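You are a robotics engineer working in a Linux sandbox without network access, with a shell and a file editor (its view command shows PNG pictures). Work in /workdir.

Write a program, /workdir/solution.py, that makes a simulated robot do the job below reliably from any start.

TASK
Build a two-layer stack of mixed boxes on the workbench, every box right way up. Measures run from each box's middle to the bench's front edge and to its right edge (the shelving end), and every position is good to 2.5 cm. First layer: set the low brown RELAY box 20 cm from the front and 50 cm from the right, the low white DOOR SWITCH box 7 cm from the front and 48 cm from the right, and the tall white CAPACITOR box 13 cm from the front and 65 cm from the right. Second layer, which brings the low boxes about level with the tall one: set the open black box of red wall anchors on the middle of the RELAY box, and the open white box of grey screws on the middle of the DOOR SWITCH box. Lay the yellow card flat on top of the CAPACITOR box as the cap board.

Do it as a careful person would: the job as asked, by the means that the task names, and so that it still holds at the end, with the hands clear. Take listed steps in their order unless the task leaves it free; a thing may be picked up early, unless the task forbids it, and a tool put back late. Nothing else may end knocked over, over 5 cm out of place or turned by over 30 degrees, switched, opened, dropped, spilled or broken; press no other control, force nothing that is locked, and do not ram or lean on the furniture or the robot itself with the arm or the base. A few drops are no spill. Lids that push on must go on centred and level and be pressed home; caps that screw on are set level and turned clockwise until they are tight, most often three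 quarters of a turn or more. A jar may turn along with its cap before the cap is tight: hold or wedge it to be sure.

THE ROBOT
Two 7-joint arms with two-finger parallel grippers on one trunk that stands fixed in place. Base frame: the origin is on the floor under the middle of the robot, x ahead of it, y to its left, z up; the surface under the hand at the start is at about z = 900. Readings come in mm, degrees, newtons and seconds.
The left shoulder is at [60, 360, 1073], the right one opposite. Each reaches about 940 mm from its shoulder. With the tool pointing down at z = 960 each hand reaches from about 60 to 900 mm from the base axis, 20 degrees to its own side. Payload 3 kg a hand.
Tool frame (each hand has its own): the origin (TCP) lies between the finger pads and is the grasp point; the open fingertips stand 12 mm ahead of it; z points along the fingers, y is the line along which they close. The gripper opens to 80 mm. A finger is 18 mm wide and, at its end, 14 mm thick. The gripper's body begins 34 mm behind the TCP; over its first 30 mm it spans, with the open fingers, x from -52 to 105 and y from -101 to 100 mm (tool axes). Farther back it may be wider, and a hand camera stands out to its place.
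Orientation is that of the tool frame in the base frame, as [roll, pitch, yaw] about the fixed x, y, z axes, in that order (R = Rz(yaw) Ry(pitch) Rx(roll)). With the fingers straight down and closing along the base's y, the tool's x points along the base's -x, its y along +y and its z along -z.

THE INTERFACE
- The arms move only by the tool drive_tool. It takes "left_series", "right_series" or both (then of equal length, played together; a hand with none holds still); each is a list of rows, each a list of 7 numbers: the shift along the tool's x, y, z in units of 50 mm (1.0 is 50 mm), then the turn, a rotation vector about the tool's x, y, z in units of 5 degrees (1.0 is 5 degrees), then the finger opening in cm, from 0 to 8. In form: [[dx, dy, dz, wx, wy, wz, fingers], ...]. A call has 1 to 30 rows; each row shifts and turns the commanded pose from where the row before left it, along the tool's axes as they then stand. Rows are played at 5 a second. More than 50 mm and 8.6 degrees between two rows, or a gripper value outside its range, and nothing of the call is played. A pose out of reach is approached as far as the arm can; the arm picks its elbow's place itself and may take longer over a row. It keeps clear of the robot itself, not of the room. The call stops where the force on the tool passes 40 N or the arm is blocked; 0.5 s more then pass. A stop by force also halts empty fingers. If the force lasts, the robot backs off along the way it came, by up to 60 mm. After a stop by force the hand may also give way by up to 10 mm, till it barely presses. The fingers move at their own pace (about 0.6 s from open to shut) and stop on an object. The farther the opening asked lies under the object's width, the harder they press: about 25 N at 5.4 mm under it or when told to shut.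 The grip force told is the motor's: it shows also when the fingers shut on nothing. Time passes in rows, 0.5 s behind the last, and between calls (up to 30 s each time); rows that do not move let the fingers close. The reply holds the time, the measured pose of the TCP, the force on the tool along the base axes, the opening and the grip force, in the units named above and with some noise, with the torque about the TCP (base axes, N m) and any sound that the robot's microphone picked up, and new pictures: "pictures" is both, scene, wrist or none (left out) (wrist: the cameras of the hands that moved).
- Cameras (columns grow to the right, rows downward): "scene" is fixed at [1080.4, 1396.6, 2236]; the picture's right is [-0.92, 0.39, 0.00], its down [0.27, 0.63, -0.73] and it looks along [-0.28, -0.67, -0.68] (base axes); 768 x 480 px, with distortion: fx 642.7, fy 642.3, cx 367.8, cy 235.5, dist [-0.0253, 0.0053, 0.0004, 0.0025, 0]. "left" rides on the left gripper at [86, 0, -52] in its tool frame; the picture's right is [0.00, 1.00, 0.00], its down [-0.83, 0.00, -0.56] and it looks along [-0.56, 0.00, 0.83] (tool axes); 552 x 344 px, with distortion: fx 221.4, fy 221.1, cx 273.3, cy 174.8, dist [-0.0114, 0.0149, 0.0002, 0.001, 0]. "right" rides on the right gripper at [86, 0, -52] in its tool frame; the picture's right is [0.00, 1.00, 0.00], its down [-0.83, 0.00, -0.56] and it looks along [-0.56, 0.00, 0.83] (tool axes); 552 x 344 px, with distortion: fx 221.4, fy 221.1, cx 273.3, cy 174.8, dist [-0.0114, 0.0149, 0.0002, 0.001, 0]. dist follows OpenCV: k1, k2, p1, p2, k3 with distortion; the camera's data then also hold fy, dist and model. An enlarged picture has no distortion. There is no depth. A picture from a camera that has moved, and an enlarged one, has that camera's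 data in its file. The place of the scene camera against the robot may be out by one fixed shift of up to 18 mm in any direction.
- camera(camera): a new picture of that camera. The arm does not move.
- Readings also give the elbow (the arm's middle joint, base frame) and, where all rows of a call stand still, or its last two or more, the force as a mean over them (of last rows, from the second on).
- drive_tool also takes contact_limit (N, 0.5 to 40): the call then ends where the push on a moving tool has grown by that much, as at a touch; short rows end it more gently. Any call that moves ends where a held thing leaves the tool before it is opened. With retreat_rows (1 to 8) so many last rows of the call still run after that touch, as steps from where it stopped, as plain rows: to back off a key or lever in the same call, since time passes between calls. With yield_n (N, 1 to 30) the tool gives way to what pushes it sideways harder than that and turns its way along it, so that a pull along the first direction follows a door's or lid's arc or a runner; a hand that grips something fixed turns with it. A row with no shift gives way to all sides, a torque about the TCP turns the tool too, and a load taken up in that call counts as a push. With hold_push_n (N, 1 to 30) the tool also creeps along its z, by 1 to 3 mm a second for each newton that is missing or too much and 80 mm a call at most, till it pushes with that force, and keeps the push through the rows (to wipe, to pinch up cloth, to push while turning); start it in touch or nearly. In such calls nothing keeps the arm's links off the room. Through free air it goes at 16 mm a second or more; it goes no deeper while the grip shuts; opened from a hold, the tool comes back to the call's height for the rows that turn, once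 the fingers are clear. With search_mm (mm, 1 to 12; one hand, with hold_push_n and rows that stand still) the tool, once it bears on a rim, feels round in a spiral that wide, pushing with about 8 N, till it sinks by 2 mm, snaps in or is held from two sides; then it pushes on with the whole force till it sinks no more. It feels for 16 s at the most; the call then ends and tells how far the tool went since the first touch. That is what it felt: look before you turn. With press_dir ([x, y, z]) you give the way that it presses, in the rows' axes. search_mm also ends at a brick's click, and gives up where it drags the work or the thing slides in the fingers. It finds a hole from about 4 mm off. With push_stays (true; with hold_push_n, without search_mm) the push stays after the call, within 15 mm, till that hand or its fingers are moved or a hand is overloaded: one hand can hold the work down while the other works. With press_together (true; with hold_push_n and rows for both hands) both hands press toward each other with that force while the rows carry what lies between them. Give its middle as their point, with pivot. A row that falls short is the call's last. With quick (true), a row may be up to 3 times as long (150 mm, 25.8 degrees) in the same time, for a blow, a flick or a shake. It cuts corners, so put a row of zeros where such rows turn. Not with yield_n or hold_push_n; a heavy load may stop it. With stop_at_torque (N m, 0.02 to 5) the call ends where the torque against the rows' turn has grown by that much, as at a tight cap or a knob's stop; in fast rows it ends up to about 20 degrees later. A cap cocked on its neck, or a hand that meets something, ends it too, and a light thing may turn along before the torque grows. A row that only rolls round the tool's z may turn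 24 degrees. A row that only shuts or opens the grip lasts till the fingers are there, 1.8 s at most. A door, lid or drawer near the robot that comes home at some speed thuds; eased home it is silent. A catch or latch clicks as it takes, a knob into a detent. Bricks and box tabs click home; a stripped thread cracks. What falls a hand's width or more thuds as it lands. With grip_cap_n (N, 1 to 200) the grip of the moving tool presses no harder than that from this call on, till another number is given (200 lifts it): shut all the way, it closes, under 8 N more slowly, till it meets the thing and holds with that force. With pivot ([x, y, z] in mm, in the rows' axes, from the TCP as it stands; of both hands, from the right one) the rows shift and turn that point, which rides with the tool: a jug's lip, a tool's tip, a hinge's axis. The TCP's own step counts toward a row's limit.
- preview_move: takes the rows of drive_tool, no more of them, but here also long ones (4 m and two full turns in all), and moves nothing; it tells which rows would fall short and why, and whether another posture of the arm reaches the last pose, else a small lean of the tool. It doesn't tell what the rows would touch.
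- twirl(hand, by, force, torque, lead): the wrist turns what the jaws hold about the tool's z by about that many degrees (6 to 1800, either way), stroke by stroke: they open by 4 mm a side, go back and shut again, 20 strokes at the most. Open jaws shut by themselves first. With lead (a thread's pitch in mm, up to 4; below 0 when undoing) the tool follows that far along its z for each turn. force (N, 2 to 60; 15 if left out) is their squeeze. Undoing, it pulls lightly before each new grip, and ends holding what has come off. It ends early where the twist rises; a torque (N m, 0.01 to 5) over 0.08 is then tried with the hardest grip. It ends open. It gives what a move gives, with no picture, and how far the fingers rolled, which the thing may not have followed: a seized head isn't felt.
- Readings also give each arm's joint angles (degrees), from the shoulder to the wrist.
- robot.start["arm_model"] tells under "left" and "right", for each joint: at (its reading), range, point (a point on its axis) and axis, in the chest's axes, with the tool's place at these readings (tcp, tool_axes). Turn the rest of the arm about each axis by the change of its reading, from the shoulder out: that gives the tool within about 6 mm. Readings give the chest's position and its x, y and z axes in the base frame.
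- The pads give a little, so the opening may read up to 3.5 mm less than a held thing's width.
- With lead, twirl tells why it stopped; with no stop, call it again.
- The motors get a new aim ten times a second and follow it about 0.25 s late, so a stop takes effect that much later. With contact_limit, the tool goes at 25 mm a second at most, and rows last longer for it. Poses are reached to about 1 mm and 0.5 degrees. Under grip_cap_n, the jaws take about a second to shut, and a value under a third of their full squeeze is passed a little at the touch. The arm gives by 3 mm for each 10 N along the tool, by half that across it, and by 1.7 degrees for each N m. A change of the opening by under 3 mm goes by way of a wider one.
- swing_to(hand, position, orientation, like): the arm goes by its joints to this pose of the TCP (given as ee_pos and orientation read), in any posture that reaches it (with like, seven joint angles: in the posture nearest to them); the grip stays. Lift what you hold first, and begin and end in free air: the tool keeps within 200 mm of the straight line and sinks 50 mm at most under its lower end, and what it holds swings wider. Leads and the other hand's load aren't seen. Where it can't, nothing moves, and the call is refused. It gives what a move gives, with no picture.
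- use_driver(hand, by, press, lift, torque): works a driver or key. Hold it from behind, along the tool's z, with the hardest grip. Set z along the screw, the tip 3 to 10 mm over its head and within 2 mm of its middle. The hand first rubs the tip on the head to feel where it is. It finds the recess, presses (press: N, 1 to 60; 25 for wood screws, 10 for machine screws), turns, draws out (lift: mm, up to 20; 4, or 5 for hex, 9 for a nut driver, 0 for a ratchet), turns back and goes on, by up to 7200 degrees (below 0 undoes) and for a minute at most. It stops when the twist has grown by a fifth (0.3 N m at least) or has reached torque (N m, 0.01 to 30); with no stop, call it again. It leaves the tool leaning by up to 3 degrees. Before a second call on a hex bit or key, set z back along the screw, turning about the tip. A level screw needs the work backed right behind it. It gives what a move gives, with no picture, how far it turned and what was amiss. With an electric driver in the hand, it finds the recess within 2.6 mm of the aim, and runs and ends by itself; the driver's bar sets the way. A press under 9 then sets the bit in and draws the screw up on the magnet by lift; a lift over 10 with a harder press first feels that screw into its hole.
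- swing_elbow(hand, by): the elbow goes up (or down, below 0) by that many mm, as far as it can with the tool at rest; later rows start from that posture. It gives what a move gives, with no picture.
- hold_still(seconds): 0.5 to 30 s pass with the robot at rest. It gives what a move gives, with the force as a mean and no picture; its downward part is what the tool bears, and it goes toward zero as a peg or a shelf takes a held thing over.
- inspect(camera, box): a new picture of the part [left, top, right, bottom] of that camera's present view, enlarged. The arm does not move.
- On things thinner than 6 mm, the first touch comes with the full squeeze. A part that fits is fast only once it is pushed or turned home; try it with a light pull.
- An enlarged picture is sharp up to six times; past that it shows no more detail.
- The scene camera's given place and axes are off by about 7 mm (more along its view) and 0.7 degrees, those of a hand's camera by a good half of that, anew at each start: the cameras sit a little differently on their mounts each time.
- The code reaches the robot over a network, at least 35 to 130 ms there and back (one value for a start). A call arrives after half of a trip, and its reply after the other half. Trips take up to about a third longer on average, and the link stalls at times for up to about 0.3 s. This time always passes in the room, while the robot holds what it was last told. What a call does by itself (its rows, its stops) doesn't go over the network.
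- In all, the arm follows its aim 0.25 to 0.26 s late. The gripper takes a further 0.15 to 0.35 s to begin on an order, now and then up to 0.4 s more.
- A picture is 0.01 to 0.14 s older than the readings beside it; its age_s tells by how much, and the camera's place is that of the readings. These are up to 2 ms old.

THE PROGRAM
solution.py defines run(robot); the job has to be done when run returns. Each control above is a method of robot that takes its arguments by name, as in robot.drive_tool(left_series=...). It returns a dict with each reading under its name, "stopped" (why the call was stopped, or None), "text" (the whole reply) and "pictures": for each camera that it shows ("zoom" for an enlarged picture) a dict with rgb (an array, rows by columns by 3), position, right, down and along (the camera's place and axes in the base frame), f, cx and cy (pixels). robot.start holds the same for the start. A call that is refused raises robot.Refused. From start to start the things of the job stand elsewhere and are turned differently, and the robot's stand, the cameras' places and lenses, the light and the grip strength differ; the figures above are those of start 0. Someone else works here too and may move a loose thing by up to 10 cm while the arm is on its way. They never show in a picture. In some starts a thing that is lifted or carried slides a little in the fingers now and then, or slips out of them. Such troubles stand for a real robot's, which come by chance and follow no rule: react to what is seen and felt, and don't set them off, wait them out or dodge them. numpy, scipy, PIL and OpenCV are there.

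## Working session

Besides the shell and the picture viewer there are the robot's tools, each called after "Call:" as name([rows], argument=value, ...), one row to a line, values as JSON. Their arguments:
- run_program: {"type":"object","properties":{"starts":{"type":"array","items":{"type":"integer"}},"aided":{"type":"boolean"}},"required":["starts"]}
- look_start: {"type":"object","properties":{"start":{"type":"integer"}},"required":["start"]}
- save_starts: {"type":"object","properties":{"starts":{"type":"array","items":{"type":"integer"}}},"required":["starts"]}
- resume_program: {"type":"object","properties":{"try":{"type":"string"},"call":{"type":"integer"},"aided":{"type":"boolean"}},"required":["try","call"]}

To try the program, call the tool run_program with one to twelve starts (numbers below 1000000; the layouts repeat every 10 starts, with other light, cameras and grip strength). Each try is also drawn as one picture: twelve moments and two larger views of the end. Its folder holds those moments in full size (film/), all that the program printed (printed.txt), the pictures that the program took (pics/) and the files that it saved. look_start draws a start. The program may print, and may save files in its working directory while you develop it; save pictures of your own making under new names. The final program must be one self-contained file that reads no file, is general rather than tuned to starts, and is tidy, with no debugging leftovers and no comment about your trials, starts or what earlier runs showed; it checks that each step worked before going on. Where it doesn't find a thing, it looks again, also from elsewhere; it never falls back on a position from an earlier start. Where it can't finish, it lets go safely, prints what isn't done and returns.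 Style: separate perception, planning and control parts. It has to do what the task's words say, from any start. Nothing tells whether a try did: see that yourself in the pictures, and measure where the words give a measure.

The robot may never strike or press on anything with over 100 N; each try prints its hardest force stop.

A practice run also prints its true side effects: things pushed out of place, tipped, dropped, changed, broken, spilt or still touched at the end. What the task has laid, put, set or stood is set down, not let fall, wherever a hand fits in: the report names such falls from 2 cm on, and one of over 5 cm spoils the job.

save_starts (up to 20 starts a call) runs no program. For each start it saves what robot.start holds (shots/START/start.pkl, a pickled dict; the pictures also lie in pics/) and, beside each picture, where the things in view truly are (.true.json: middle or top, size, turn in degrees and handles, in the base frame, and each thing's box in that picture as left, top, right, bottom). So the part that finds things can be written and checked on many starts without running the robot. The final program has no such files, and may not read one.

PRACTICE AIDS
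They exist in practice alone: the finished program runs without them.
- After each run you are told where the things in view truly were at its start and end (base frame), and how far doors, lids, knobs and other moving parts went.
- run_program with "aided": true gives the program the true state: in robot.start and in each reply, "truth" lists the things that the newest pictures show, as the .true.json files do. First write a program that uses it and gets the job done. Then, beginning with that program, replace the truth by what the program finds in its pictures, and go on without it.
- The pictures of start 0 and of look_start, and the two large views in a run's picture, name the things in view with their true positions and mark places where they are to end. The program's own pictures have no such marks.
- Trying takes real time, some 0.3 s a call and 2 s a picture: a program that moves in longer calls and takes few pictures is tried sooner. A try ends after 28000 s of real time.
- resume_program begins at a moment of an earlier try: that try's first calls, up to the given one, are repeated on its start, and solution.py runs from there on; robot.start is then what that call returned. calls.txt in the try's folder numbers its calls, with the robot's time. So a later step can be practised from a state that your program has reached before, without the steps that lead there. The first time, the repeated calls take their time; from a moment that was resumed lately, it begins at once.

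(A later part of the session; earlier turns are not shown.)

View /tmp/m0.png

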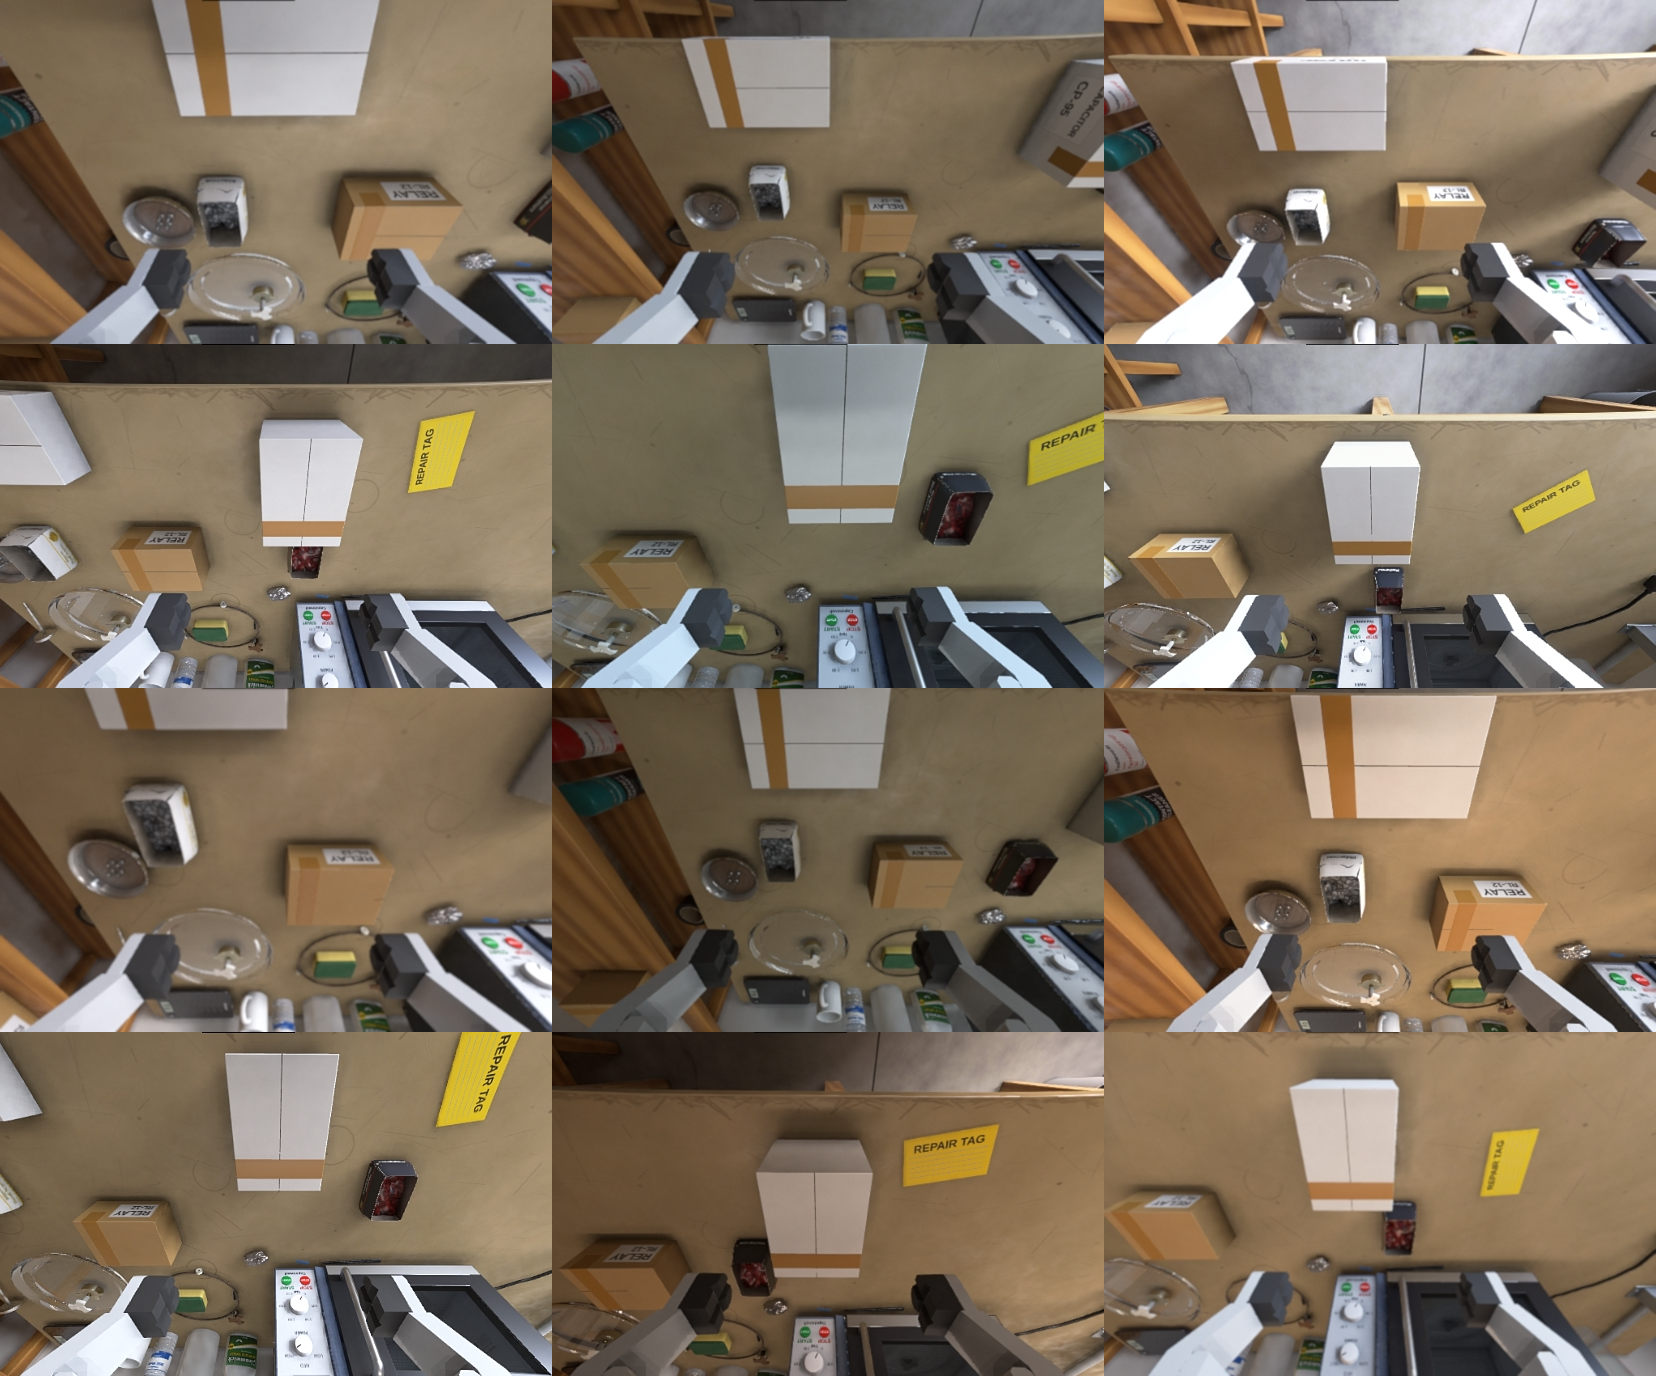

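```bash
mkdir -p /workdir/dev; cd /workdir; cat > dev/xlib.py <<'EOF'
import numpy as np, math, json, pickle
from scipy.spatial.transform import Rotation as Rot
DOWN=np.array([[-1.,0,0],[0,1,0],[0,0,-1]])
def Rz(a): return Rot.from_euler('z',a,degrees=True).as_matrix()
def Ry(a): return Rot.from_euler('y',a,degrees=True).as_matrix()
def Rx(a): return Rot.from_euler('x',a,degrees=True).as_matrix()
class X:
    def __init__(s,robot):
        s.r=robot; s.last=robot.start; s.w={h:min(8,robot.start[h+'_width']/10) for h in('left','right')}
        s.truth=robot.start.get('truth')
    def pose(s,h):
        return np.array(s.last[h+'_ee_pos'],float), Rot.from_euler('xyz',s.last[h+'_orientation'],degrees=True).as_matrix()
    def rows(s,h,p1,R1=None,step=40,astep=8,n=None,start=None):
        p0,R0=start or s.pose(h)
        if R1 is None: R1=R0
        p1=np.array(p1,float)
        rv=Rot.from_matrix(R0.T@R1).as_rotvec()
        n=n or max(1,math.ceil(np.linalg.norm(p1-p0)/step),math.ceil(np.degrees(np.linalg.norm(rv))/astep))
        out=[];R=R0
        for i in range(n):
            d=R.T@(p1-p0)/n
            out.append([*(d/50).tolist(),*(np.degrees(rv)/n/5).tolist(),s.w[h]])
            R=R@Rot.from_rotvec(rv/n).as_matrix()
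        return out
    def note(s,r,h=None,tag=''):
        s.last={**s.last,**r}
        if r.get('truth'): s.truth=r['truth']
        for k in ([h] if h else ['left','right']):
            print(tag,'t',r['clock'],k,r[k+'_ee_pos'],r[k+'_orientation'],'F',r[k+'_force'],'T',r[k+'_ft_torque'],'w',r[k+'_width'],r[k+'_grasp_force'],'stop',r['stopped'])
        return r
    def move(s,h,p1,R1=None,w=None,step=40,tag='',n=None,**kw):
        if w is not None: s.w[h]=w
        rows=s.rows(h,p1,R1,step,n=n)
        for i in range(0,len(rows),30):
            r=s.note(s.r.drive_tool(**{h+'_series':rows[i:i+30]},**kw),h,tag)
            if r['stopped']: break
        return r
    def grip(s,h,w,n=4,**kw):
        s.w[h]=w
        return s.note(s.r.drive_tool(**{h+'_series':[[0,0,0,0,0,0,w]]*n},**kw),h,'grip')
    def things(s,names=None):
        r=s.r.camera(camera='scene'); t=r['truth']
        if isinstance(t,dict): t=t['things']
        for o in t:
            if o['name'] in (names or ('parts box','index card','box of wall anchors','box of wood screws')): print('   ',o['name'],o.get('centre'),o.get('yaw'),o.get('tilt'),o.get('foot_top_z'))
        return t
EOF
cat > dev/e1.py <<'EOF'
def run(robot):
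    x=X(robot)
    print(type(robot.start['truth']), str(robot.start['truth'])[:300])
    print([a for a in dir(robot) if not a.startswith('_')])
    # look at the right gripper with the left camera
    x.move('right',[560,-120,1200],DOWN)
    R=Rx(-70)@Rz(-90)@DOWN
    r=x.move('left',[560,230,1230],R,pictures='both')
    print(r['text'])
    r=robot.inspect(camera='left',box=[138,0,414,200]); print({k:v for k,v in r['pictures']['zoom'].items() if k!='rgb'}, r['pictures']['zoom']['rgb'].shape, list(r.keys()))
    x.move('right',[560,-120,1200],Rz(90)@DOWN)
    robot.camera(camera='left')
    x.move('right',[560,-120,1200],Rz(-45)@DOWN)
    x.move('right',[560,-120,1200],Rz(-90)@DOWN)
    robot.camera(camera='left')
    r=robot.camera(camera='scene')
    x.move('right',[560,-120,1200],DOWN)
    rows=x.rows('right',[880,-50,960],DOWN,n=10)
    r=robot.preview_move(right_series=rows); print(r)
EOF
cat dev/xlib.py dev/e1.py > solution.py
```

```text
(no output)
```

Call:
run_program(starts=[0], aided=true)

```text
start 0: the program ran to its end; ended at 17 s after 11 calls; force stops 0; side effects: none; picture: runs/002_start0/film.png
truly, at the start (base frame, mm): parts box middle [800.0, -50.0, 935.0], turned -90.0 degrees; workbench front top [570.0, 150.0, 900.0], turned -90.0 degrees; parts box middle [510.0, -230.0, 930.0], turned -90.0 degrees; parts box middle [586.0, 256.0, 955.0], turned 0.0 degrees; box of wall anchors middle [820.0, 234.0, 926.0], turned 0.0 degrees; box of wood screws middle [703.0, -254.0, 926.0], turned 0.0 degrees; index card middle [587.0, 463.0, 901.0], turned 1.0 degrees; case screw middle [765.0, -405.0, 921.0], turned -90.0 degrees; case screw middle [765.0, -421.0, 921.0], turned -90.0 degrees; case screw middle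 [785.0, -413.0, 921.0], turned -90.0 degrees; steel parts dish middle [775.0, -420.0, 915.0], turned -90.0 degrees; case screw middle [785.0, -429.0, 921.0], turned -90.0 degrees
truly, at the end (base frame, mm): parts box middle [800.0, -50.0, 935.0], turned -90.0 degrees; workbench front top [570.0, 150.0, 900.0], turned -90.0 degrees; parts box middle [510.0, -230.0, 930.0], turned -90.0 degrees; parts box middle [586.0, 256.0, 955.0], turned 0.0 degrees; box of wall anchors middle [820.0, 234.0, 926.0], turned 0.0 degrees; box of wood screws middle [703.0, -254.0, 926.0], turned 0.0 degrees; index card middle [587.0, 463.0, 901.0], turned 1.0 degrees; time dial middle [924.0, 296.0, 1018.0], turned to 0.0 degrees (shut 0.0, open 300.0)
truly, parts that move: time dial turns from 0 (shut) to 300 (open) degrees: 0 at the start, 0 to 0 on the way, 0 at the end
00.0, -230.0]
chest position: [-0.3, 0.1, 1073.0]
chest axes: [[1.0, -0.0001, 0.0003], [0.0001, 1.0, -0.0001], [-0.0003, 0.0001, 1.0]]
{'position': array([ 559.7,  308.2, 1166.2]), 'right': array([ 1.    ,  0.0043, -0.002 ]), 'down': array([9.000e-04, 2.427e-01, 9.701e-01]), 'along': array([ 0.0048, -0.9701,  0.2427]), 'f': 382.5, 'cx': 271.7, 'cy': 302.8, 'age_s': 0.092} (347, 552, 3) ['stopped', 'text', '1.73 times; it has an f, cx and cy of its own', 'truth', 'pictures']
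 t 7.6 right [560.8, -122.0, 1200.4] [179.8, 0.0, -89.6] F [0.3, -1.2, 0.3] T [0.0, 0.01, -0.03] w 79.8 0.2 stop None
 t 11.7 right [560.0, -119.5, 1200.1] [180.0, 0.2, 134.5] F [-1.2, -0.1, -0.6] T [0.01, -0.02, 0.01] w 79.8 0.1 stop None
 t 13.5 right [560.5, -119.8, 1200.0] [-179.7, 0.1, 89.9] F [-0.1, 0.5, -0.5] T [0.02, -0.03, -0.04] w 79.8 0.1 stop None
 t 16.6 right [560.5, -119.5, 1199.6] [179.6, 0.0, -179.4] F [0.6, -0.3, -0.4] T [0.0, -0.01, 0.04] w 79.8 0.1 stop None
{'stopped': None, 'text': 'right hand would fall short: row 8, 9, 10 (row 8: the arm is stretched; short by 26.0 mm and 0.0 degrees; no clear posture reaches the last pose from here)', 'right hand would fall short': 'row 8, 9, 10 (row 8: the arm is stretched; short by 26.0 mm and 0.0 degrees; no clear posture reaches the last pose from here)', 'truth': [{'name': 'parts box', 'centre': [800.0, -50.0, 935.0], 'size': [150.0, 120.0, 70.0], 'yaw': -90.0, 'tilt': 0, 'foot_top_z': [900.0, 970.0]}, {'name': 'workbench front', 'top': [570.0, 150.0, 900.0], 'size': [1120.0, 240.0], 'yaw': -90.0}, {'name': 'parts box', 'centre': [510.0, -230.0, 930.0], 'size': [190.0, 120.0, 60.0], 'yaw': -90.0, 'tilt': 0, 'foot_top_z': [900.0, 960.0]}, {'name': 'parts box', 'centre': [586.0, 256.0, 955.0], 'size': [165.0, 120.0, 110.0], 'yaw': 0.0, 'tilt': 0, 'foot_top_z': [900.0, 1010.0]}, {'name': 'box of wall anchors', 'centre': [820.0, 234.0, 926.0], 'size': [112.0, 72.0, 52.0], 'yaw': 0.0, 'tilt': 0, 'foot_top_z': [900.0, 952.0]}, {'name': 'box of wood screws', 'centre': [703.0, -254.0, 926.0], 'size': [112.0, 72.0, 52.0], 'yaw': 0.0, 'tilt': 0, 'foot_top_z': [900.0, 952.0]}, {'name': 'index card', 'centre': [587.0, 463.0, 901.0], 'size': [127.0, 76.0, 2.0], 'yaw': 1.0, 'tilt': 0, 'foot_top_z': [900.0, 902.0]}, {'name':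 'time dial', 'centre': [924.0, 296.0, 1018.0], 'handles': [[922.0, 296.0, 1018.0]], 'moves': 'turns', 'axis': [1.0, 0.0, 0.0], 'pivot': [931.0, 296.0, 1018.0], 'now': 0.0, 'shut_open': [0.0, 300.0]}], 'pictures': {}}
```

```bash
cd /workdir; ls runs/002_start0 runs/002_start0/pics; head -c 2500 runs/002_start0/printed.txt; cat runs/002_start0/calls.txt | cut -c1-200
cat > dev/mont.py <<'EOF'
import sys
from PIL import Image
# mont.py out cols scale files...
out,cols,sc=sys.argv[1],int(sys.argv[2]),float(sys.argv[3])
ims=[Image.open(f).convert('RGB') for f in sys.argv[4:]]
ims=[i.resize((int(i.width*sc),int(i.height*sc)),Image.LANCZOS) for i in ims]
w=max(i.width for i in ims);h=max(i.height for i in ims)
M=Image.new('RGB',(w*cols,h*((len(ims)+cols-1)//cols)))
for k,i in enumerate(ims): M.paste(i,(w*(k%cols),h*(k//cols)))
M.save(out)
EOF
python3 dev/mont.py /tmp/m0.png 2 1.3 runs/002_start0/pics/*[1-9]_*.png
```

```text
runs/002_start0:
calls.txt
film
film.png
pics
printed.txt
solution.py

runs/002_start0/pics:
000_left.json
000_left.png
000_right.json
000_right.png
000_scene.json
000_scene.png
002_left.json
002_left.png
002_scene.json
002_scene.png
003_zoom.json
003_zoom.png
005_left.json
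005_left.png
009_left.json
009_left.png
010_scene.json
010_scene.png
<class 'list'> [{'name': 'parts box', 'centre': [800.0, -50.0, 935.0], 'size': [150.0, 120.0, 70.0], 'yaw': -90.0, 'tilt': 0, 'foot_top_z': [900.0, 970.0]}, {'name': 'workbench front', 'top': [570.0, 150.0, 900.0], 'size': [1120.0, 240.0], 'yaw': -90.0}, {'name': 'parts box', 'centre': [510.0, -230.0, 930.0], 'siz
['Refused', 'start']
 t 1.2 right [559.8, -118.5, 1200.0] [-179.9, 0.1, 179.9] F [0.6, -0.2, 0.5] T [0.02, 0.02, -0.02] w 79.8 0.0 stop None
 t 4.6 left [559.8, 230.8, 1230.1] [179.8, 69.8, 90.0] F [-0.4, -0.1, -0.1] T [-0.05, 0.03, -0.03] w 80.1 0.0 stop None
clock: 4.6
left_ee_pos: [559.8, 230.8, 1230.1]
left_orientation: [179.8, 69.8, 90.0]
left_force: [-0.4, -0.1, -0.1]
left_ft_torque: [-0.05, 0.03, -0.03]
left_width: 80.1
left_grasp_force: 0.0
left_joint angles: [39.7, -12.3, -42.7, 120.8, 62.6, 81.7, -110.0]
left_elbow: [88.6, 407.9, 1394.7]
right_ee_pos: [559.4, -118.4, 1200.5]
right_orientation: [-180.0, 0.1, -180.0]
right_force: [-0.4, -0.2, 0.5]
right_ft_torque: [0.0, -0.02, -0.05]
right_width: 79.8
right_grasp_force: 0.0
right_joint angles: [15.8, -1.5, 9.8, 101.2, 0.2, 80.2, 25.6]
right_elbow: [126.4, -326.9, 1392.4]
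left joints allow a turn about the tool's z of: [100.0, -230.0]
chest position: [-0.3, 0.1, 1073.0]
chest axes: [[1.0, -0.0001, 0.0003], [0.0001, 1.0, -0.0001], [-0.0003, 0.0001, 1.0]]
{'position': array([ 559.7,  308.2, 1166.2]), 'right': array([ 1.    ,  0.0043, -0.002 ]), 'down': array([9.000e-04, 2.427e-01, 9.701e-01]), 'along': array([ 0.0048, -0.9701,  0.2427]), 'f': 382.5, 'cx': 271.7, 'cy': 302.8, 'age_s': 0.092} (347, 552, 3) ['stopped', 'text', '1.73 times; it has an f, cx and cy of its own', 'truth', 'pictures']
 t 7.6 right [560.8, -122.0, 1200.4] [179.8, 0.0, -89.6] F [0.3, -1.2, 0.3] T [0.0, 0.01, -0.03] w 79.8 0.2 stop None
 t 11.7 right [560.0, -119.5, 1200.1] [180.0, 0.2, 134.5] F [-1.2, -0.1, -0.6] T [0.01, -0.02, 0.01] w 79.8 0.1 stop None
 t 13.5 right [560.5, -119.8, 1200.0] [-179.7, 0.1, 89.9] F [-0.1, 0.5, -0.5] T [0.02, -0.03, -0.04] w 79.8 0.1 stop None
 t 16.6 right [560.5, -119.5, 1199.6] [179.6, 0.0, -179.4] F [0.6, -0.3, -0.4] T [0.0, -0.01, 0.04] w 79.8 0.1 stop None
{'stopped': None, 'text': 'right hand would fall short: row 8, 9, 10 (row 8: the arm is stretched; short by 26.0 mm and 0.0 degrees; no clear posture reaches the last pose from here)', 'right hand would fall short': 'row 8, 9, 10 (row 8: the arm is stretched; short by 26.0 mm and 0.0 degrees; no clear posture reaches the last pos1 1.2 s drive_tool
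2 4.6 s drive_tool
3 4.7 s inspect
4 7.6 s drive_tool
5 7.7 s camera
6 11.7 s drive_tool
7 13.5 s drive_tool
8 13.5 s camera
9 13.6 s camera
10 16.6 s drive_tool
11 16.6 s preview_move
```

View /tmp/m0.png

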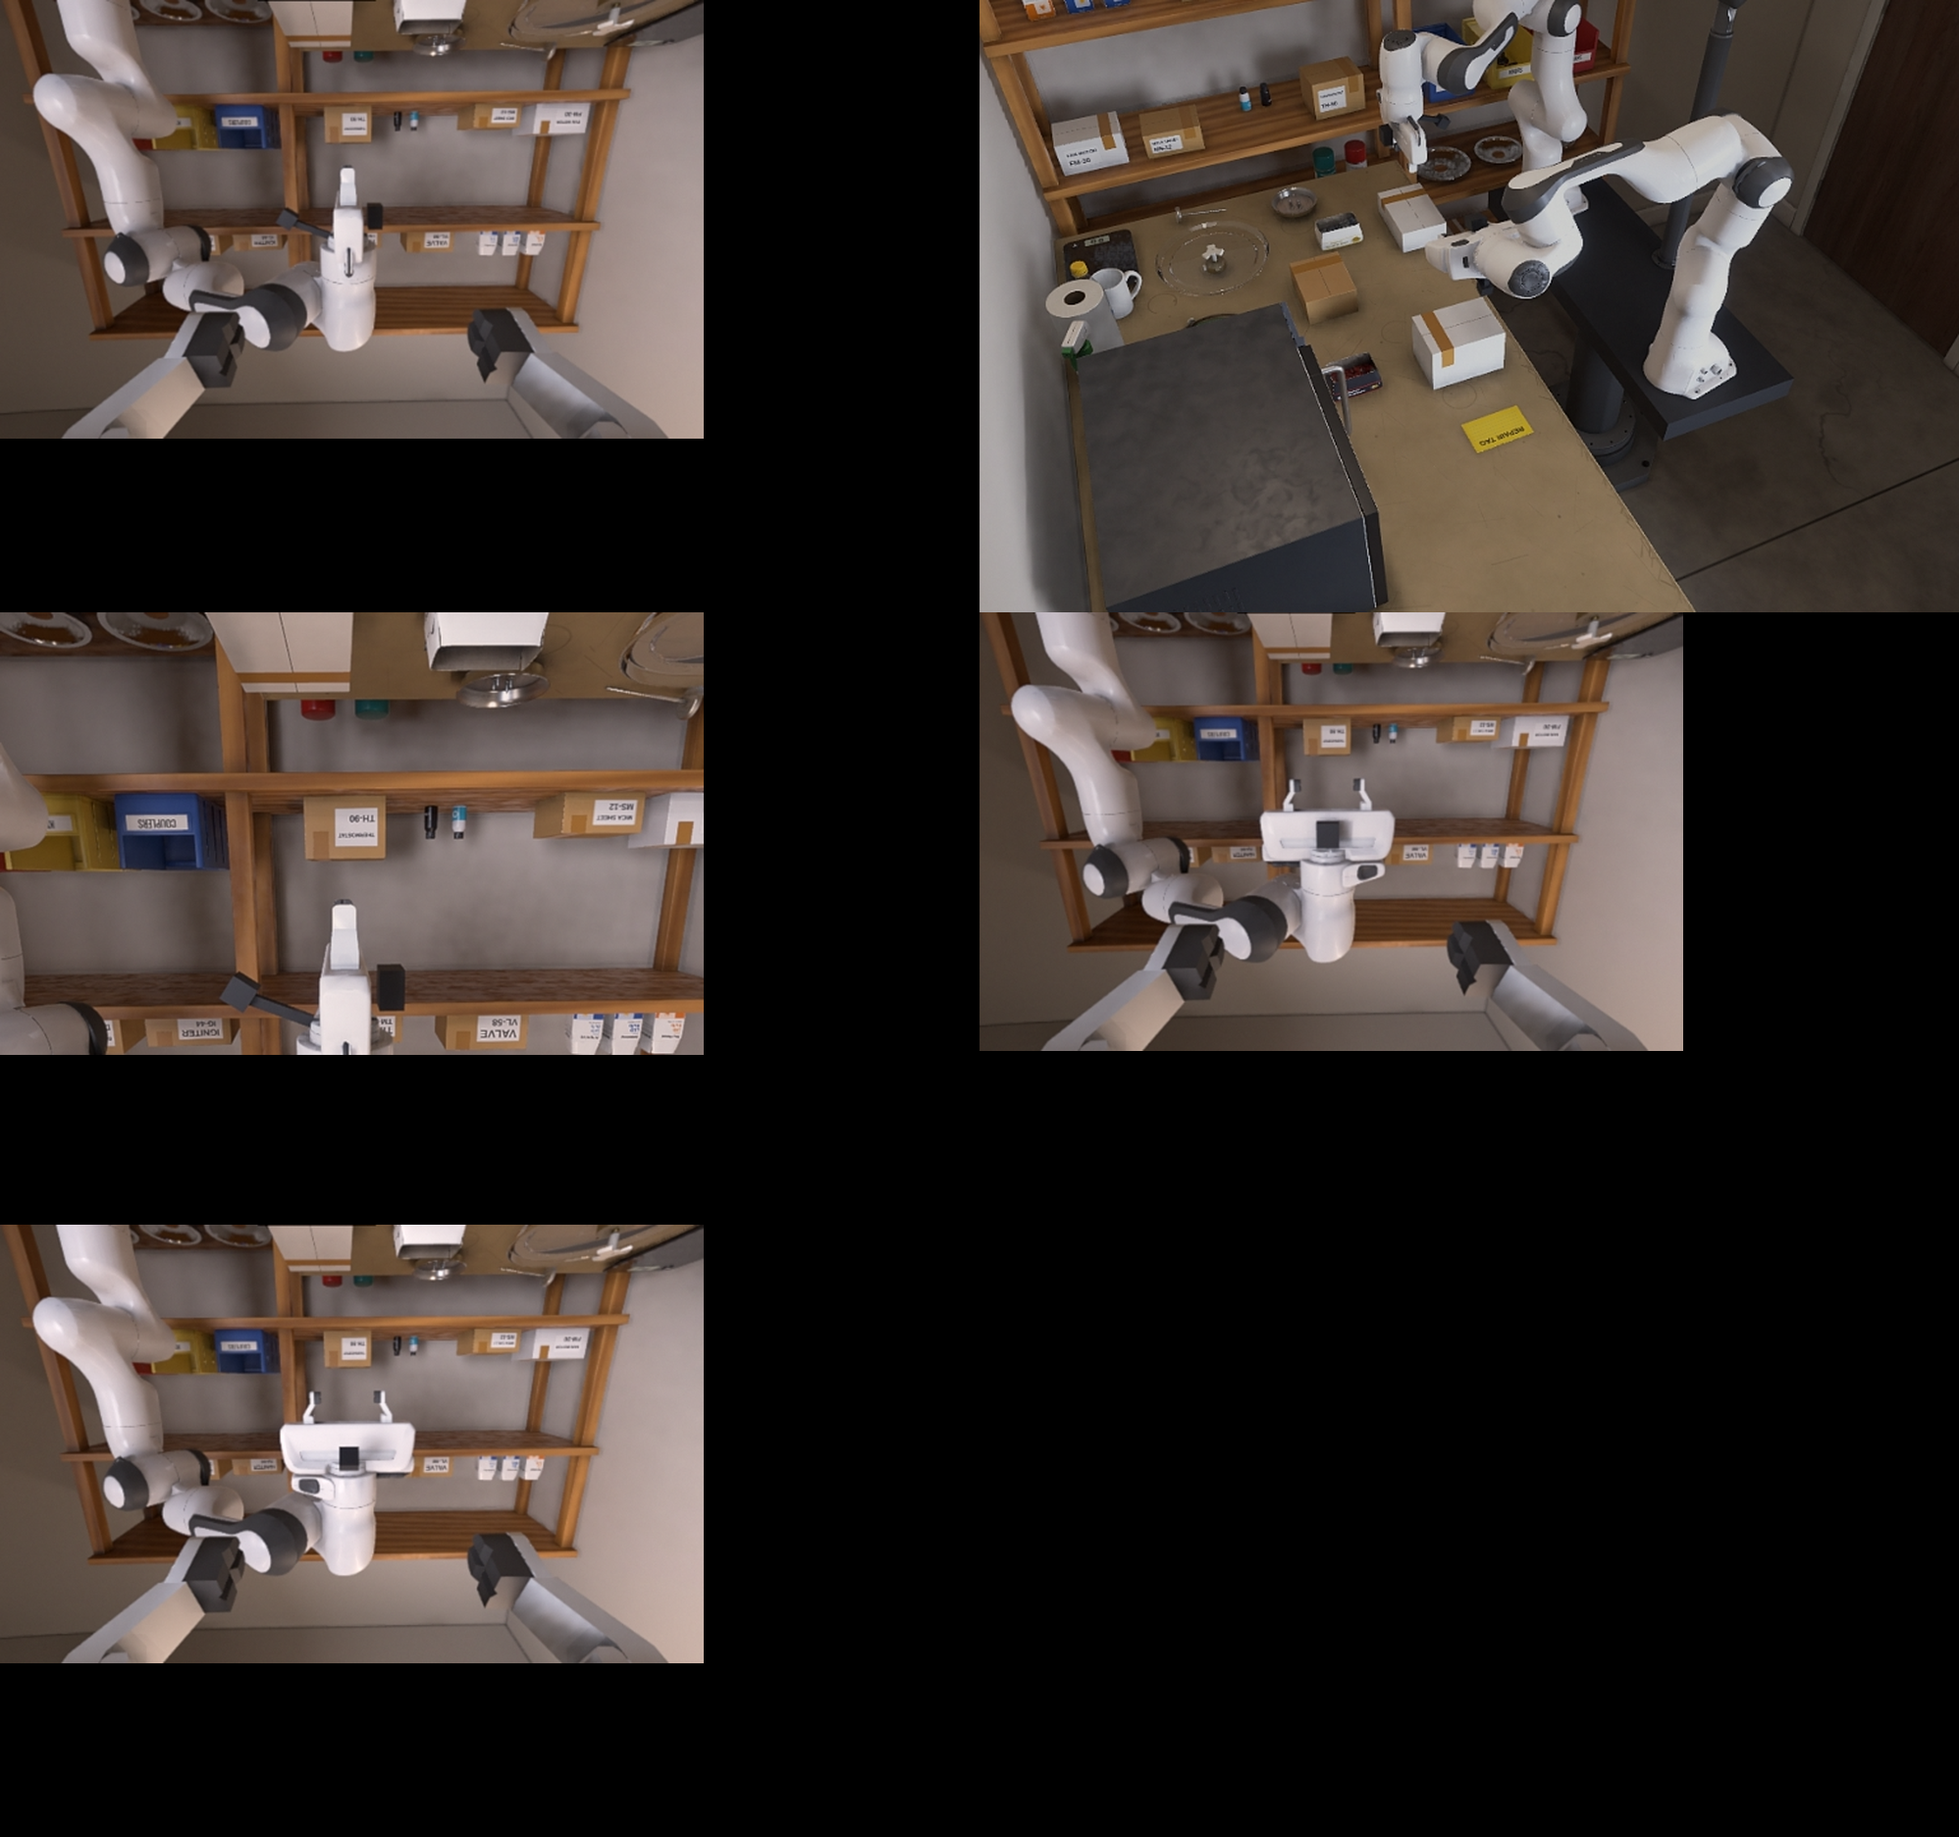

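```bash
cd /workdir; cat > dev/e2.py <<'EOF'
def run(robot):
    x=X(robot)
    R=Ry(-15)@DOWN
    x.move('right',[800,-50,1040],R)
    x.move('right',[800,-50,1000],R)
    x.note(robot.hold_still(seconds=1),'right','still')
    x.move('right',[800,-50,960],R,contact_limit=4,tag='touch')
    x.note(robot.hold_still(seconds=1),'right','still')
    for f,d in ((5,40),(10,40),(15,40)):
        p,_=x.pose('right')
        x.note(robot.drive_tool(right_series=[[0,0,0,0,0,0,8]]*5,hold_push_n=f,press_dir=(R.T@[0,0,-1]).tolist()),'right','press')
        p,_=x.pose('right')
        x.move('right',p+[-d,0,0],R,step=8,hold_push_n=f,press_dir=(R.T@[0,0,-1]).tolist(),tag='drag%d'%f)
        x.things(['parts box'])
    p,_=x.pose('right')
    x.move('right',p+[0,0,120],R)
    x.things(['parts box'])
    # door switch: drag from the top
    R=Rz(0)@DOWN
    x.move('right',[510,-230,1080],R)
    x.move('right',[510,-230,990],R)
    x.move('right',[510,-230,950],R,contact_limit=4,tag='touch')
    for k in range(3):
        p,_=x.pose('right')
        x.move('right',p+[0,0,-1.5],R,tag='deeper')
        p,_=x.pose('right')
        x.move('right',p+[0,25,0],R,step=6,tag='drag')
        x.things(['parts box'])
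    p,_=x.pose('right')
    x.move('right',p+[0,0,150],R)
    # card
    R=Rz(1)@DOWN
    x.move('left',[587,463,1100],R)
    x.move('left',[587,463,940],R)
    x.move('left',[587,463,925],R,pictures='wrist')
    x.move('left',[587,463,920],R)
    x.move('left',[587,463,900],R,contact_limit=3,step=3,tag='touch',pictures='wrist')
    x.note(robot.hold_still(seconds=1),'left','still')
    x.grip('left',7.0,n=5,pictures='wrist')
    x.things(['index card'])
    p,_=x.pose('left')
    x.move('left',p+[0,0,40],R,step=10,pictures='both')
    x.things(['index card'])
EOF
cat dev/xlib.py dev/e2.py > solution.py
```

```text
(no output)
```

Call:
run_program(starts=[0], aided=true)

```text
start 0: the program ran to its end; ended at 45 s after 39 calls; force stops 0; side effects: job card is still touched; picture: runs/003_start0/film.png
truly, at the start (base frame, mm): parts box middle [800.0, -50.0, 935.0], turned -90.0 degrees; workbench front top [570.0, 150.0, 900.0], turned -90.0 degrees; parts box middle [510.0, -230.0, 930.0], turned -90.0 degrees; parts box middle [586.0, 256.0, 955.0], turned 0.0 degrees; box of wall anchors middle [820.0, 234.0, 926.0], turned 0.0 degrees; box of wood screws middle [703.0, -254.0, 926.0], turned 0.0 degrees; index card middle [587.0, 463.0, 901.0], turned 1.0 degrees; case screw middle [765.0, -405.0, 921.0], turned -90.0 degrees; case screw middle [765.0, -421.0, 921.0], turned -90.0 degrees; case screw middle [785.0, -413.0, 921.0], turned -90.0 degrees; steel parts dish middle [775.0, -420.0, 915.0], turned -90.0 degrees; case screw middle [785.0, -429.0, 921.0], turned -90.0 degrees
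truly, at the end (base frame, mm): parts box middle [832.0, -66.0, 935.0], turned -91.0 degrees; workbench front top [570.0, 150.0, 900.0], turned -90.0 degrees; parts box middle [512.0, -185.0, 930.0], turned -90.0 degrees; parts box middle [586.0, 256.0, 955.0], turned 0.0 degrees; box of wall anchors middle [820.0, 234.0, 926.0], turned 0.0 degrees; box of wood screws middle [703.0, -254.0, 926.0], turned 0.0 degrees; index card middle [587.0, 463.0, 942.0], turned 2.0 degrees; plastic pry tool middle [923.0, 442.0, 902.0], turned -87.0 degrees; microwave door middle [928.0, 544.0, 1056.0], turned to 0.0 degrees (shut 0.0, open 112.0); stop button middle [929.0, 318.0, 954.0], slid to -0.0 (shut 0.0, open 2.0); time dial middle [924.0, 296.0, 1018.0], turned to 0.0 degrees (shut 0.0, open 300.0); case screw middle [765.0, -405.0, 921.0], turned -90.0 degrees; case screw middle [765.0, -421.0, 921.0], turned -90.0 degrees; case screw middle [785.0, -413.0, 921.0], turned -90.0 degrees; steel parts dish middle [775.0, -420.0, 915.0], turned -90.0 degrees; case screw middle [785.0, -429.0, 921.0], turned -90.0 degrees
truly, parts that move: third roller wheel turns from 0 (shut) to 360 (open) degrees: -0.1 at the start, -0.1 to -0.1 on the way, -0.1 at the end; start button slides from 0 (shut) to 2 (open) mm: -0 at the start, -0 to -0 on the way, -0 at the end; time dial turns from 0 (shut) to 300 (open) degrees: 0 at the start, 0 to 0 on the way, 0 at the end; microwave door turns from 0 (shut) to 112 (open) degrees: 0 at the start, 0 to 0 on the way, 0 at the end; power dial turns from 0 (shut) to 120 (open) degrees: 120 at the start, 120 to 120 on the way, 120 at the end; stop button slides from 0 (shut) to 2 (open) mm: -0 at the start, -0 to -0 on the way, -0 at the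 end
 -205.6, 971.9] [-180.0, 0.0, -179.9] F [0.2, -1.4, 4.8] T [0.08, 0.05, 0.02] w 79.8 0.0 stop None
    parts box [832.0, -66.0, 935.0] -91.0 0 [900.0, 970.0]
    parts box [510.0, -220.0, 930.0] -90.0 0 [900.0, 960.0]
    parts box [586.0, 256.0, 955.0] 0.0 0 [900.0, 1010.0]
deeper t 26.9 right [510.1, -205.6, 971.6] [-180.0, 0.0, -179.9] F [-1.1, -1.7, 8.0] T [-0.02, 0.07, -0.07] w 79.8 0.1 stop None
drag t 28.4 right [510.0, -180.0, 971.5] [-180.0, 0.0, -179.9] F [-0.3, -0.4, 8.2] T [-0.11, 0.07, -0.09] w 79.7 0.0 stop None
    parts box [832.0, -66.0, 935.0] -91.0 0 [900.0, 970.0]
    parts box [511.0, -203.0, 930.0] -90.0 0 [900.0, 960.0]
    parts box [586.0, 256.0, 955.0] 0.0 0 [900.0, 1010.0]
deeper t 29.3 right [510.0, -180.1, 971.4] [-180.0, 0.0, -179.9] F [-2.8, 0.5, 9.4] T [-0.07, 0.07, -0.04] w 79.7 0.1 stop None
drag t 30.9 right [510.8, -156.7, 971.6] [-180.0, 0.0, -179.9] F [0.4, -4.2, 9.4] T [0.01, 0.04, 0.09] w 79.7 0.1 stop None
    parts box [832.0, -66.0, 935.0] -91.0 0 [900.0, 970.0]
    parts box [513.0, -185.0, 930.0] -90.0 0 [900.0, 960.0]
    parts box [586.0, 256.0, 955.0] 0.0 0 [900.0, 1010.0]
 t 32.3 right [510.8, -157.0, 1117.2] [-179.9, -0.2, 179.6] F [0.4, -0.2, -0.6] T [-0.01, 0.02, -0.01] w 79.8 0.0 stop None
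 t 34.3 left [586.1, 463.3, 1100.6] [-179.8, -0.2, -179.0] F [-0.4, 0.3, 0.0] T [0.02, -0.02, -0.03] w 80.1 0.0 stop None
 t 35.9 left [587.4, 462.8, 940.6] [179.8, 0.3, -178.9] F [0.1, -0.2, -0.1] T [0.01, -0.06, 0.02] w 80.1 0.1 stop None
 t 36.7 left [587.0, 463.3, 924.1] [-179.9, -0.3, -178.9] F [-0.4, 0.0, 0.3] T [0.02, -0.02, 0.0] w 80.1 0.0 stop None
 t 37.6 left [587.7, 463.6, 920.1] [179.9, 0.1, -179.3] F [0.3, -0.3, 0.2] T [0.02, 0.05, 0.02] w 80.1 0.1 stop None
touch t 39.1 left [587.4, 462.9, 912.3] [179.9, 0.1, -179.3] F [0.9, 1.2, -1.1] T [0.02, 0.01, -0.01] w 80.1 0.1 stop stopped in row 5 (left hand): the force on the tool changed by as much as was asked; the commanded pose now lies on the row's line, as far along as the tool got
still t 40.7 left [587.4, 463.0, 912.3] [179.9, 0.1, -179.3] F [0.9, -0.5, 0.0] T [-0.03, -0.01, 0.02] w 80.1 0.1 stop None
grip t 43.0 left [587.4, 463.0, 912.3] [179.9, 0.1, -179.3] F [0.6, 0.1, -0.2] T [0.03, -0.03, -0.03] w 75.0 24.3 stop None
    index card [587.0, 463.0, 902.0] 1.0 0 [900.0, 903.0]
 t 44.5 left [587.3, 462.7, 952.4] [179.9, 0.2, -178.8] F [0.1, -0.3, 0.4] T [0.01, 0.0, -0.02] w 75.0 24.2 stop None
    index card [587.0, 463.0, 942.0] 2.0 0 [940.0, 943.0]
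```

```bash
cd /workdir; d=$(ls -d runs/* | tail -1); cat $d/printed.txt; ls $d/pics/*png
```

```text
 t 2.3 right [799.8, -49.4, 1039.4] [180.0, 14.8, -179.7] F [0.4, 0.7, -0.9] T [-0.03, 0.02, -0.03] w 79.8 0.0 stop None
 t 3.1 right [801.3, -49.5, 1001.9] [179.9, 14.9, 179.7] F [-0.1, -0.1, 0.7] T [0.0, 0.01, -0.05] w 79.8 0.0 stop None
still t 4.7 right [801.0, -49.4, 1001.1] [-180.0, 14.9, 179.7] F [0.5, 0.6, -0.1] T [-0.02, -0.02, -0.01] w 79.8 0.1 stop None
touch t 6.3 right [800.0, -50.3, 982.9] [-179.7, 15.3, 179.8] F [1.0, 0.0, 0.0] T [-0.01, 0.01, 0.02] w 79.8 0.2 stop stopped in row 2 (right hand): the force on the tool changed by as much as was asked; the commanded pose now lies on the row's line, as far along as the tool got
still t 7.9 right [799.9, -50.0, 983.1] [-179.8, 15.3, 179.8] F [-1.8, 0.5, 0.4] T [-0.05, 0.03, -0.04] w 79.8 0.1 stop None
press t 9.5 right [800.3, -50.0, 982.4] [-179.5, 15.5, 179.8] F [0.0, -0.5, 5.3] T [-0.19, 0.02, 0.0] w 79.8 0.1 stop None
drag5 t 11.1 right [760.1, -49.7, 980.0] [179.9, 15.1, -179.9] F [1.5, 0.3, 3.8] T [-0.2, 0.0, 0.08] w 79.7 0.1 stop None
    parts box [831.0, -66.0, 941.0] -91.0 7 [900.0, 983.0]
    parts box [510.0, -230.0, 930.0] -90.0 0 [900.0, 960.0]
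    parts box [586.0, 256.0, 955.0] 0.0 0 [900.0, 1010.0]
press t 12.7 right [760.5, -49.7, 979.3] [-179.8, 15.3, -179.9] F [0.7, 0.3, 9.9] T [-0.46, -0.05, 0.02] w 79.8 0.1 stop None
drag10 t 14.3 right [719.9, -50.5, 969.0] [179.4, 14.6, 179.9] F [0.5, 0.1, -0.2] T [-0.02, 0.01, 0.0] w 79.8 0.2 stop None
    parts box [832.0, -66.0, 935.0] -91.0 0 [900.0, 970.0]
    parts box [510.0, -230.0, 930.0] -90.0 0 [900.0, 960.0]
    parts box [586.0, 256.0, 955.0] 0.0 0 [900.0, 1010.0]
press t 15.9 right [719.6, -50.0, 939.5] [179.4, 14.6, 179.9] F [-0.2, 0.1, 0.6] T [0.02, 0.03, -0.01] w 79.8 0.0 stop None
drag15 t 17.5 right [681.9, -49.3, 914.3] [180.0, 15.3, -179.5] F [6.0, -0.3, 6.6] T [-0.18, -0.03, 0.17] w 79.8 0.0 stop None
    parts box [832.0, -66.0, 935.0] -91.0 0 [900.0, 970.0]
    parts box [510.0, -230.0, 930.0] -90.0 0 [900.0, 960.0]
    parts box [586.0, 256.0, 955.0] 0.0 0 [900.0, 1010.0]
 t 18.7 right [680.4, -50.6, 1029.6] [179.8, 14.5, 179.5] F [0.8, 0.2, -0.4] T [0.01, 0.01, 0.01] w 79.8 0.1 stop None
    parts box [832.0, -66.0, 935.0] -91.0 0 [900.0, 970.0]
    parts box [510.0, -230.0, 930.0] -90.0 0 [900.0, 960.0]
    parts box [586.0, 256.0, 955.0] 0.0 0 [900.0, 1010.0]
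 t 20.8 right [510.4, -228.7, 1079.7] [-179.9, 0.1, -179.9] F [0.3, 0.3, -0.9] T [-0.02, 0.01, -0.04] w 79.8 0.1 stop None
 t 22.0 right [510.1, -229.4, 990.6] [-179.9, 0.0, -179.9] F [0.5, -0.1, 0.4] T [0.01, -0.01, 0.02] w 79.8 0.1 stop None
touch t 23.7 right [510.3, -229.6, 972.1] [180.0, 0.0, -179.9] F [0.0, -0.2, 1.1] T [0.05, 0.0, -0.03] w 79.7 0.1 stop stopped in row 2 (right hand): the force on the tool changed by as much as was asked; the commanded pose now lies on the row's line, as far along as the tool got
deeper t 24.5 right [510.5, -229.5, 971.9] [-180.0, 0.0, 179.6] F [-0.9, 0.6, 3.5] T [0.04, 0.06, 0.05] w 79.7 0.0 stop None
drag t 26.1 right [510.1, -205.6, 971.9] [-180.0, 0.0, -179.9] F [0.2, -1.4, 4.8] T [0.08, 0.05, 0.02] w 79.8 0.0 stop None
    parts box [832.0, -66.0, 935.0] -91.0 0 [900.0, 970.0]
    parts box [510.0, -220.0, 930.0] -90.0 0 [900.0, 960.0]
    parts box [586.0, 256.0, 955.0] 0.0 0 [900.0, 1010.0]
deeper t 26.9 right [510.1, -205.6, 971.6] [-180.0, 0.0, -179.9] F [-1.1, -1.7, 8.0] T [-0.02, 0.07, -0.07] w 79.8 0.1 stop None
drag t 28.4 right [510.0, -180.0, 971.5] [-180.0, 0.0, -179.9] F [-0.3, -0.4, 8.2] T [-0.11, 0.07, -0.09] w 79.7 0.0 stop None
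    parts box [832.0, -66.0, 935.0] -91.0 0 [900.0, 970.0]
    parts box [511.0, -203.0, 930.0] -90.0 0 [900.0, 960.0]
    parts box [586.0, 256.0, 955.0] 0.0 0 [900.0, 1010.0]
deeper t 29.3 right [510.0, -180.1, 971.4] [-180.0, 0.0, -179.9] F [-2.8, 0.5, 9.4] T [-0.07, 0.07, -0.04] w 79.7 0.1 stop None
drag t 30.9 right [510.8, -156.7, 971.6] [-180.0, 0.0, -179.9] F [0.4, -4.2, 9.4] T [0.01, 0.04, 0.09] w 79.7 0.1 stop None
    parts box [832.0, -66.0, 935.0] -91.0 0 [900.0, 970.0]
    parts box [513.0, -185.0, 930.0] -90.0 0 [900.0, 960.0]
    parts box [586.0, 256.0, 955.0] 0.0 0 [900.0, 1010.0]
 t 32.3 right [510.8, -157.0, 1117.2] [-179.9, -0.2, 179.6] F [0.4, -0.2, -0.6] T [-0.01, 0.02, -0.01] w 79.8 0.0 stop None
 t 34.3 left [586.1, 463.3, 1100.6] [-179.8, -0.2, -179.0] F [-0.4, 0.3, 0.0] T [0.02, -0.02, -0.03] w 80.1 0.0 stop None
 t 35.9 left [587.4, 462.8, 940.6] [179.8, 0.3, -178.9] F [0.1, -0.2, -0.1] T [0.01, -0.06, 0.02] w 80.1 0.1 stop None
 t 36.7 left [587.0, 463.3, 924.1] [-179.9, -0.3, -178.9] F [-0.4, 0.0, 0.3] T [0.02, -0.02, 0.0] w 80.1 0.0 stop None
 t 37.6 left [587.7, 463.6, 920.1] [179.9, 0.1, -179.3] F [0.3, -0.3, 0.2] T [0.02, 0.05, 0.02] w 80.1 0.1 stop None
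touch t 39.1 left [587.4, 462.9, 912.3] [179.9, 0.1, -179.3] F [0.9, 1.2, -1.1] T [0.02, 0.01, -0.01] w 80.1 0.1 stop stopped in row 5 (left hand): the force on the tool changed by as much as was asked; the commanded pose now lies on the row's line, as far along as the tool got
still t 40.7 left [587.4, 463.0, 912.3] [179.9, 0.1, -179.3] F [0.9, -0.5, 0.0] T [-0.03, -0.01, 0.02] w 80.1 0.1 stop None
grip t 43.0 left [587.4, 463.0, 912.3] [179.9, 0.1, -179.3] F [0.6, 0.1, -0.2] T [0.03, -0.03, -0.03] w 75.0 24.3 stop None
    index card [587.0, 463.0, 902.0] 1.0 0 [900.0, 903.0]
 t 44.5 left [587.3, 462.7, 952.4] [179.9, 0.2, -178.8] F [0.1, -0.3, 0.4] T [0.01, 0.0, -0.02] w 75.0 24.2 stop None
    index card [587.0, 463.0, 942.0] 2.0 0 [940.0, 943.0]
runs/003_start0/pics/000_left.png
runs/003_start0/pics/000_right.png
runs/003_start0/pics/000_scene.png
runs/003_start0/pics/009_scene.png
runs/003_start0/pics/012_scene.png
runs/003_start0/pics/015_scene.png
runs/003_start0/pics/017_scene.png
runs/003_start0/pics/024_scene.png
runs/003_start0/pics/027_scene.png
runs/003_start0/pics/030_scene.png
runs/003_start0/pics/034_left.png
runs/003_start0/pics/037_left.png
runs/003_start0/pics/039_left.png
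runs/003_start0/pics/041_scene.png
runs/003_start0/pics/042_left.png
runs/003_start0/pics/042_scene.png
runs/003_start0/pics/043_scene.png
```

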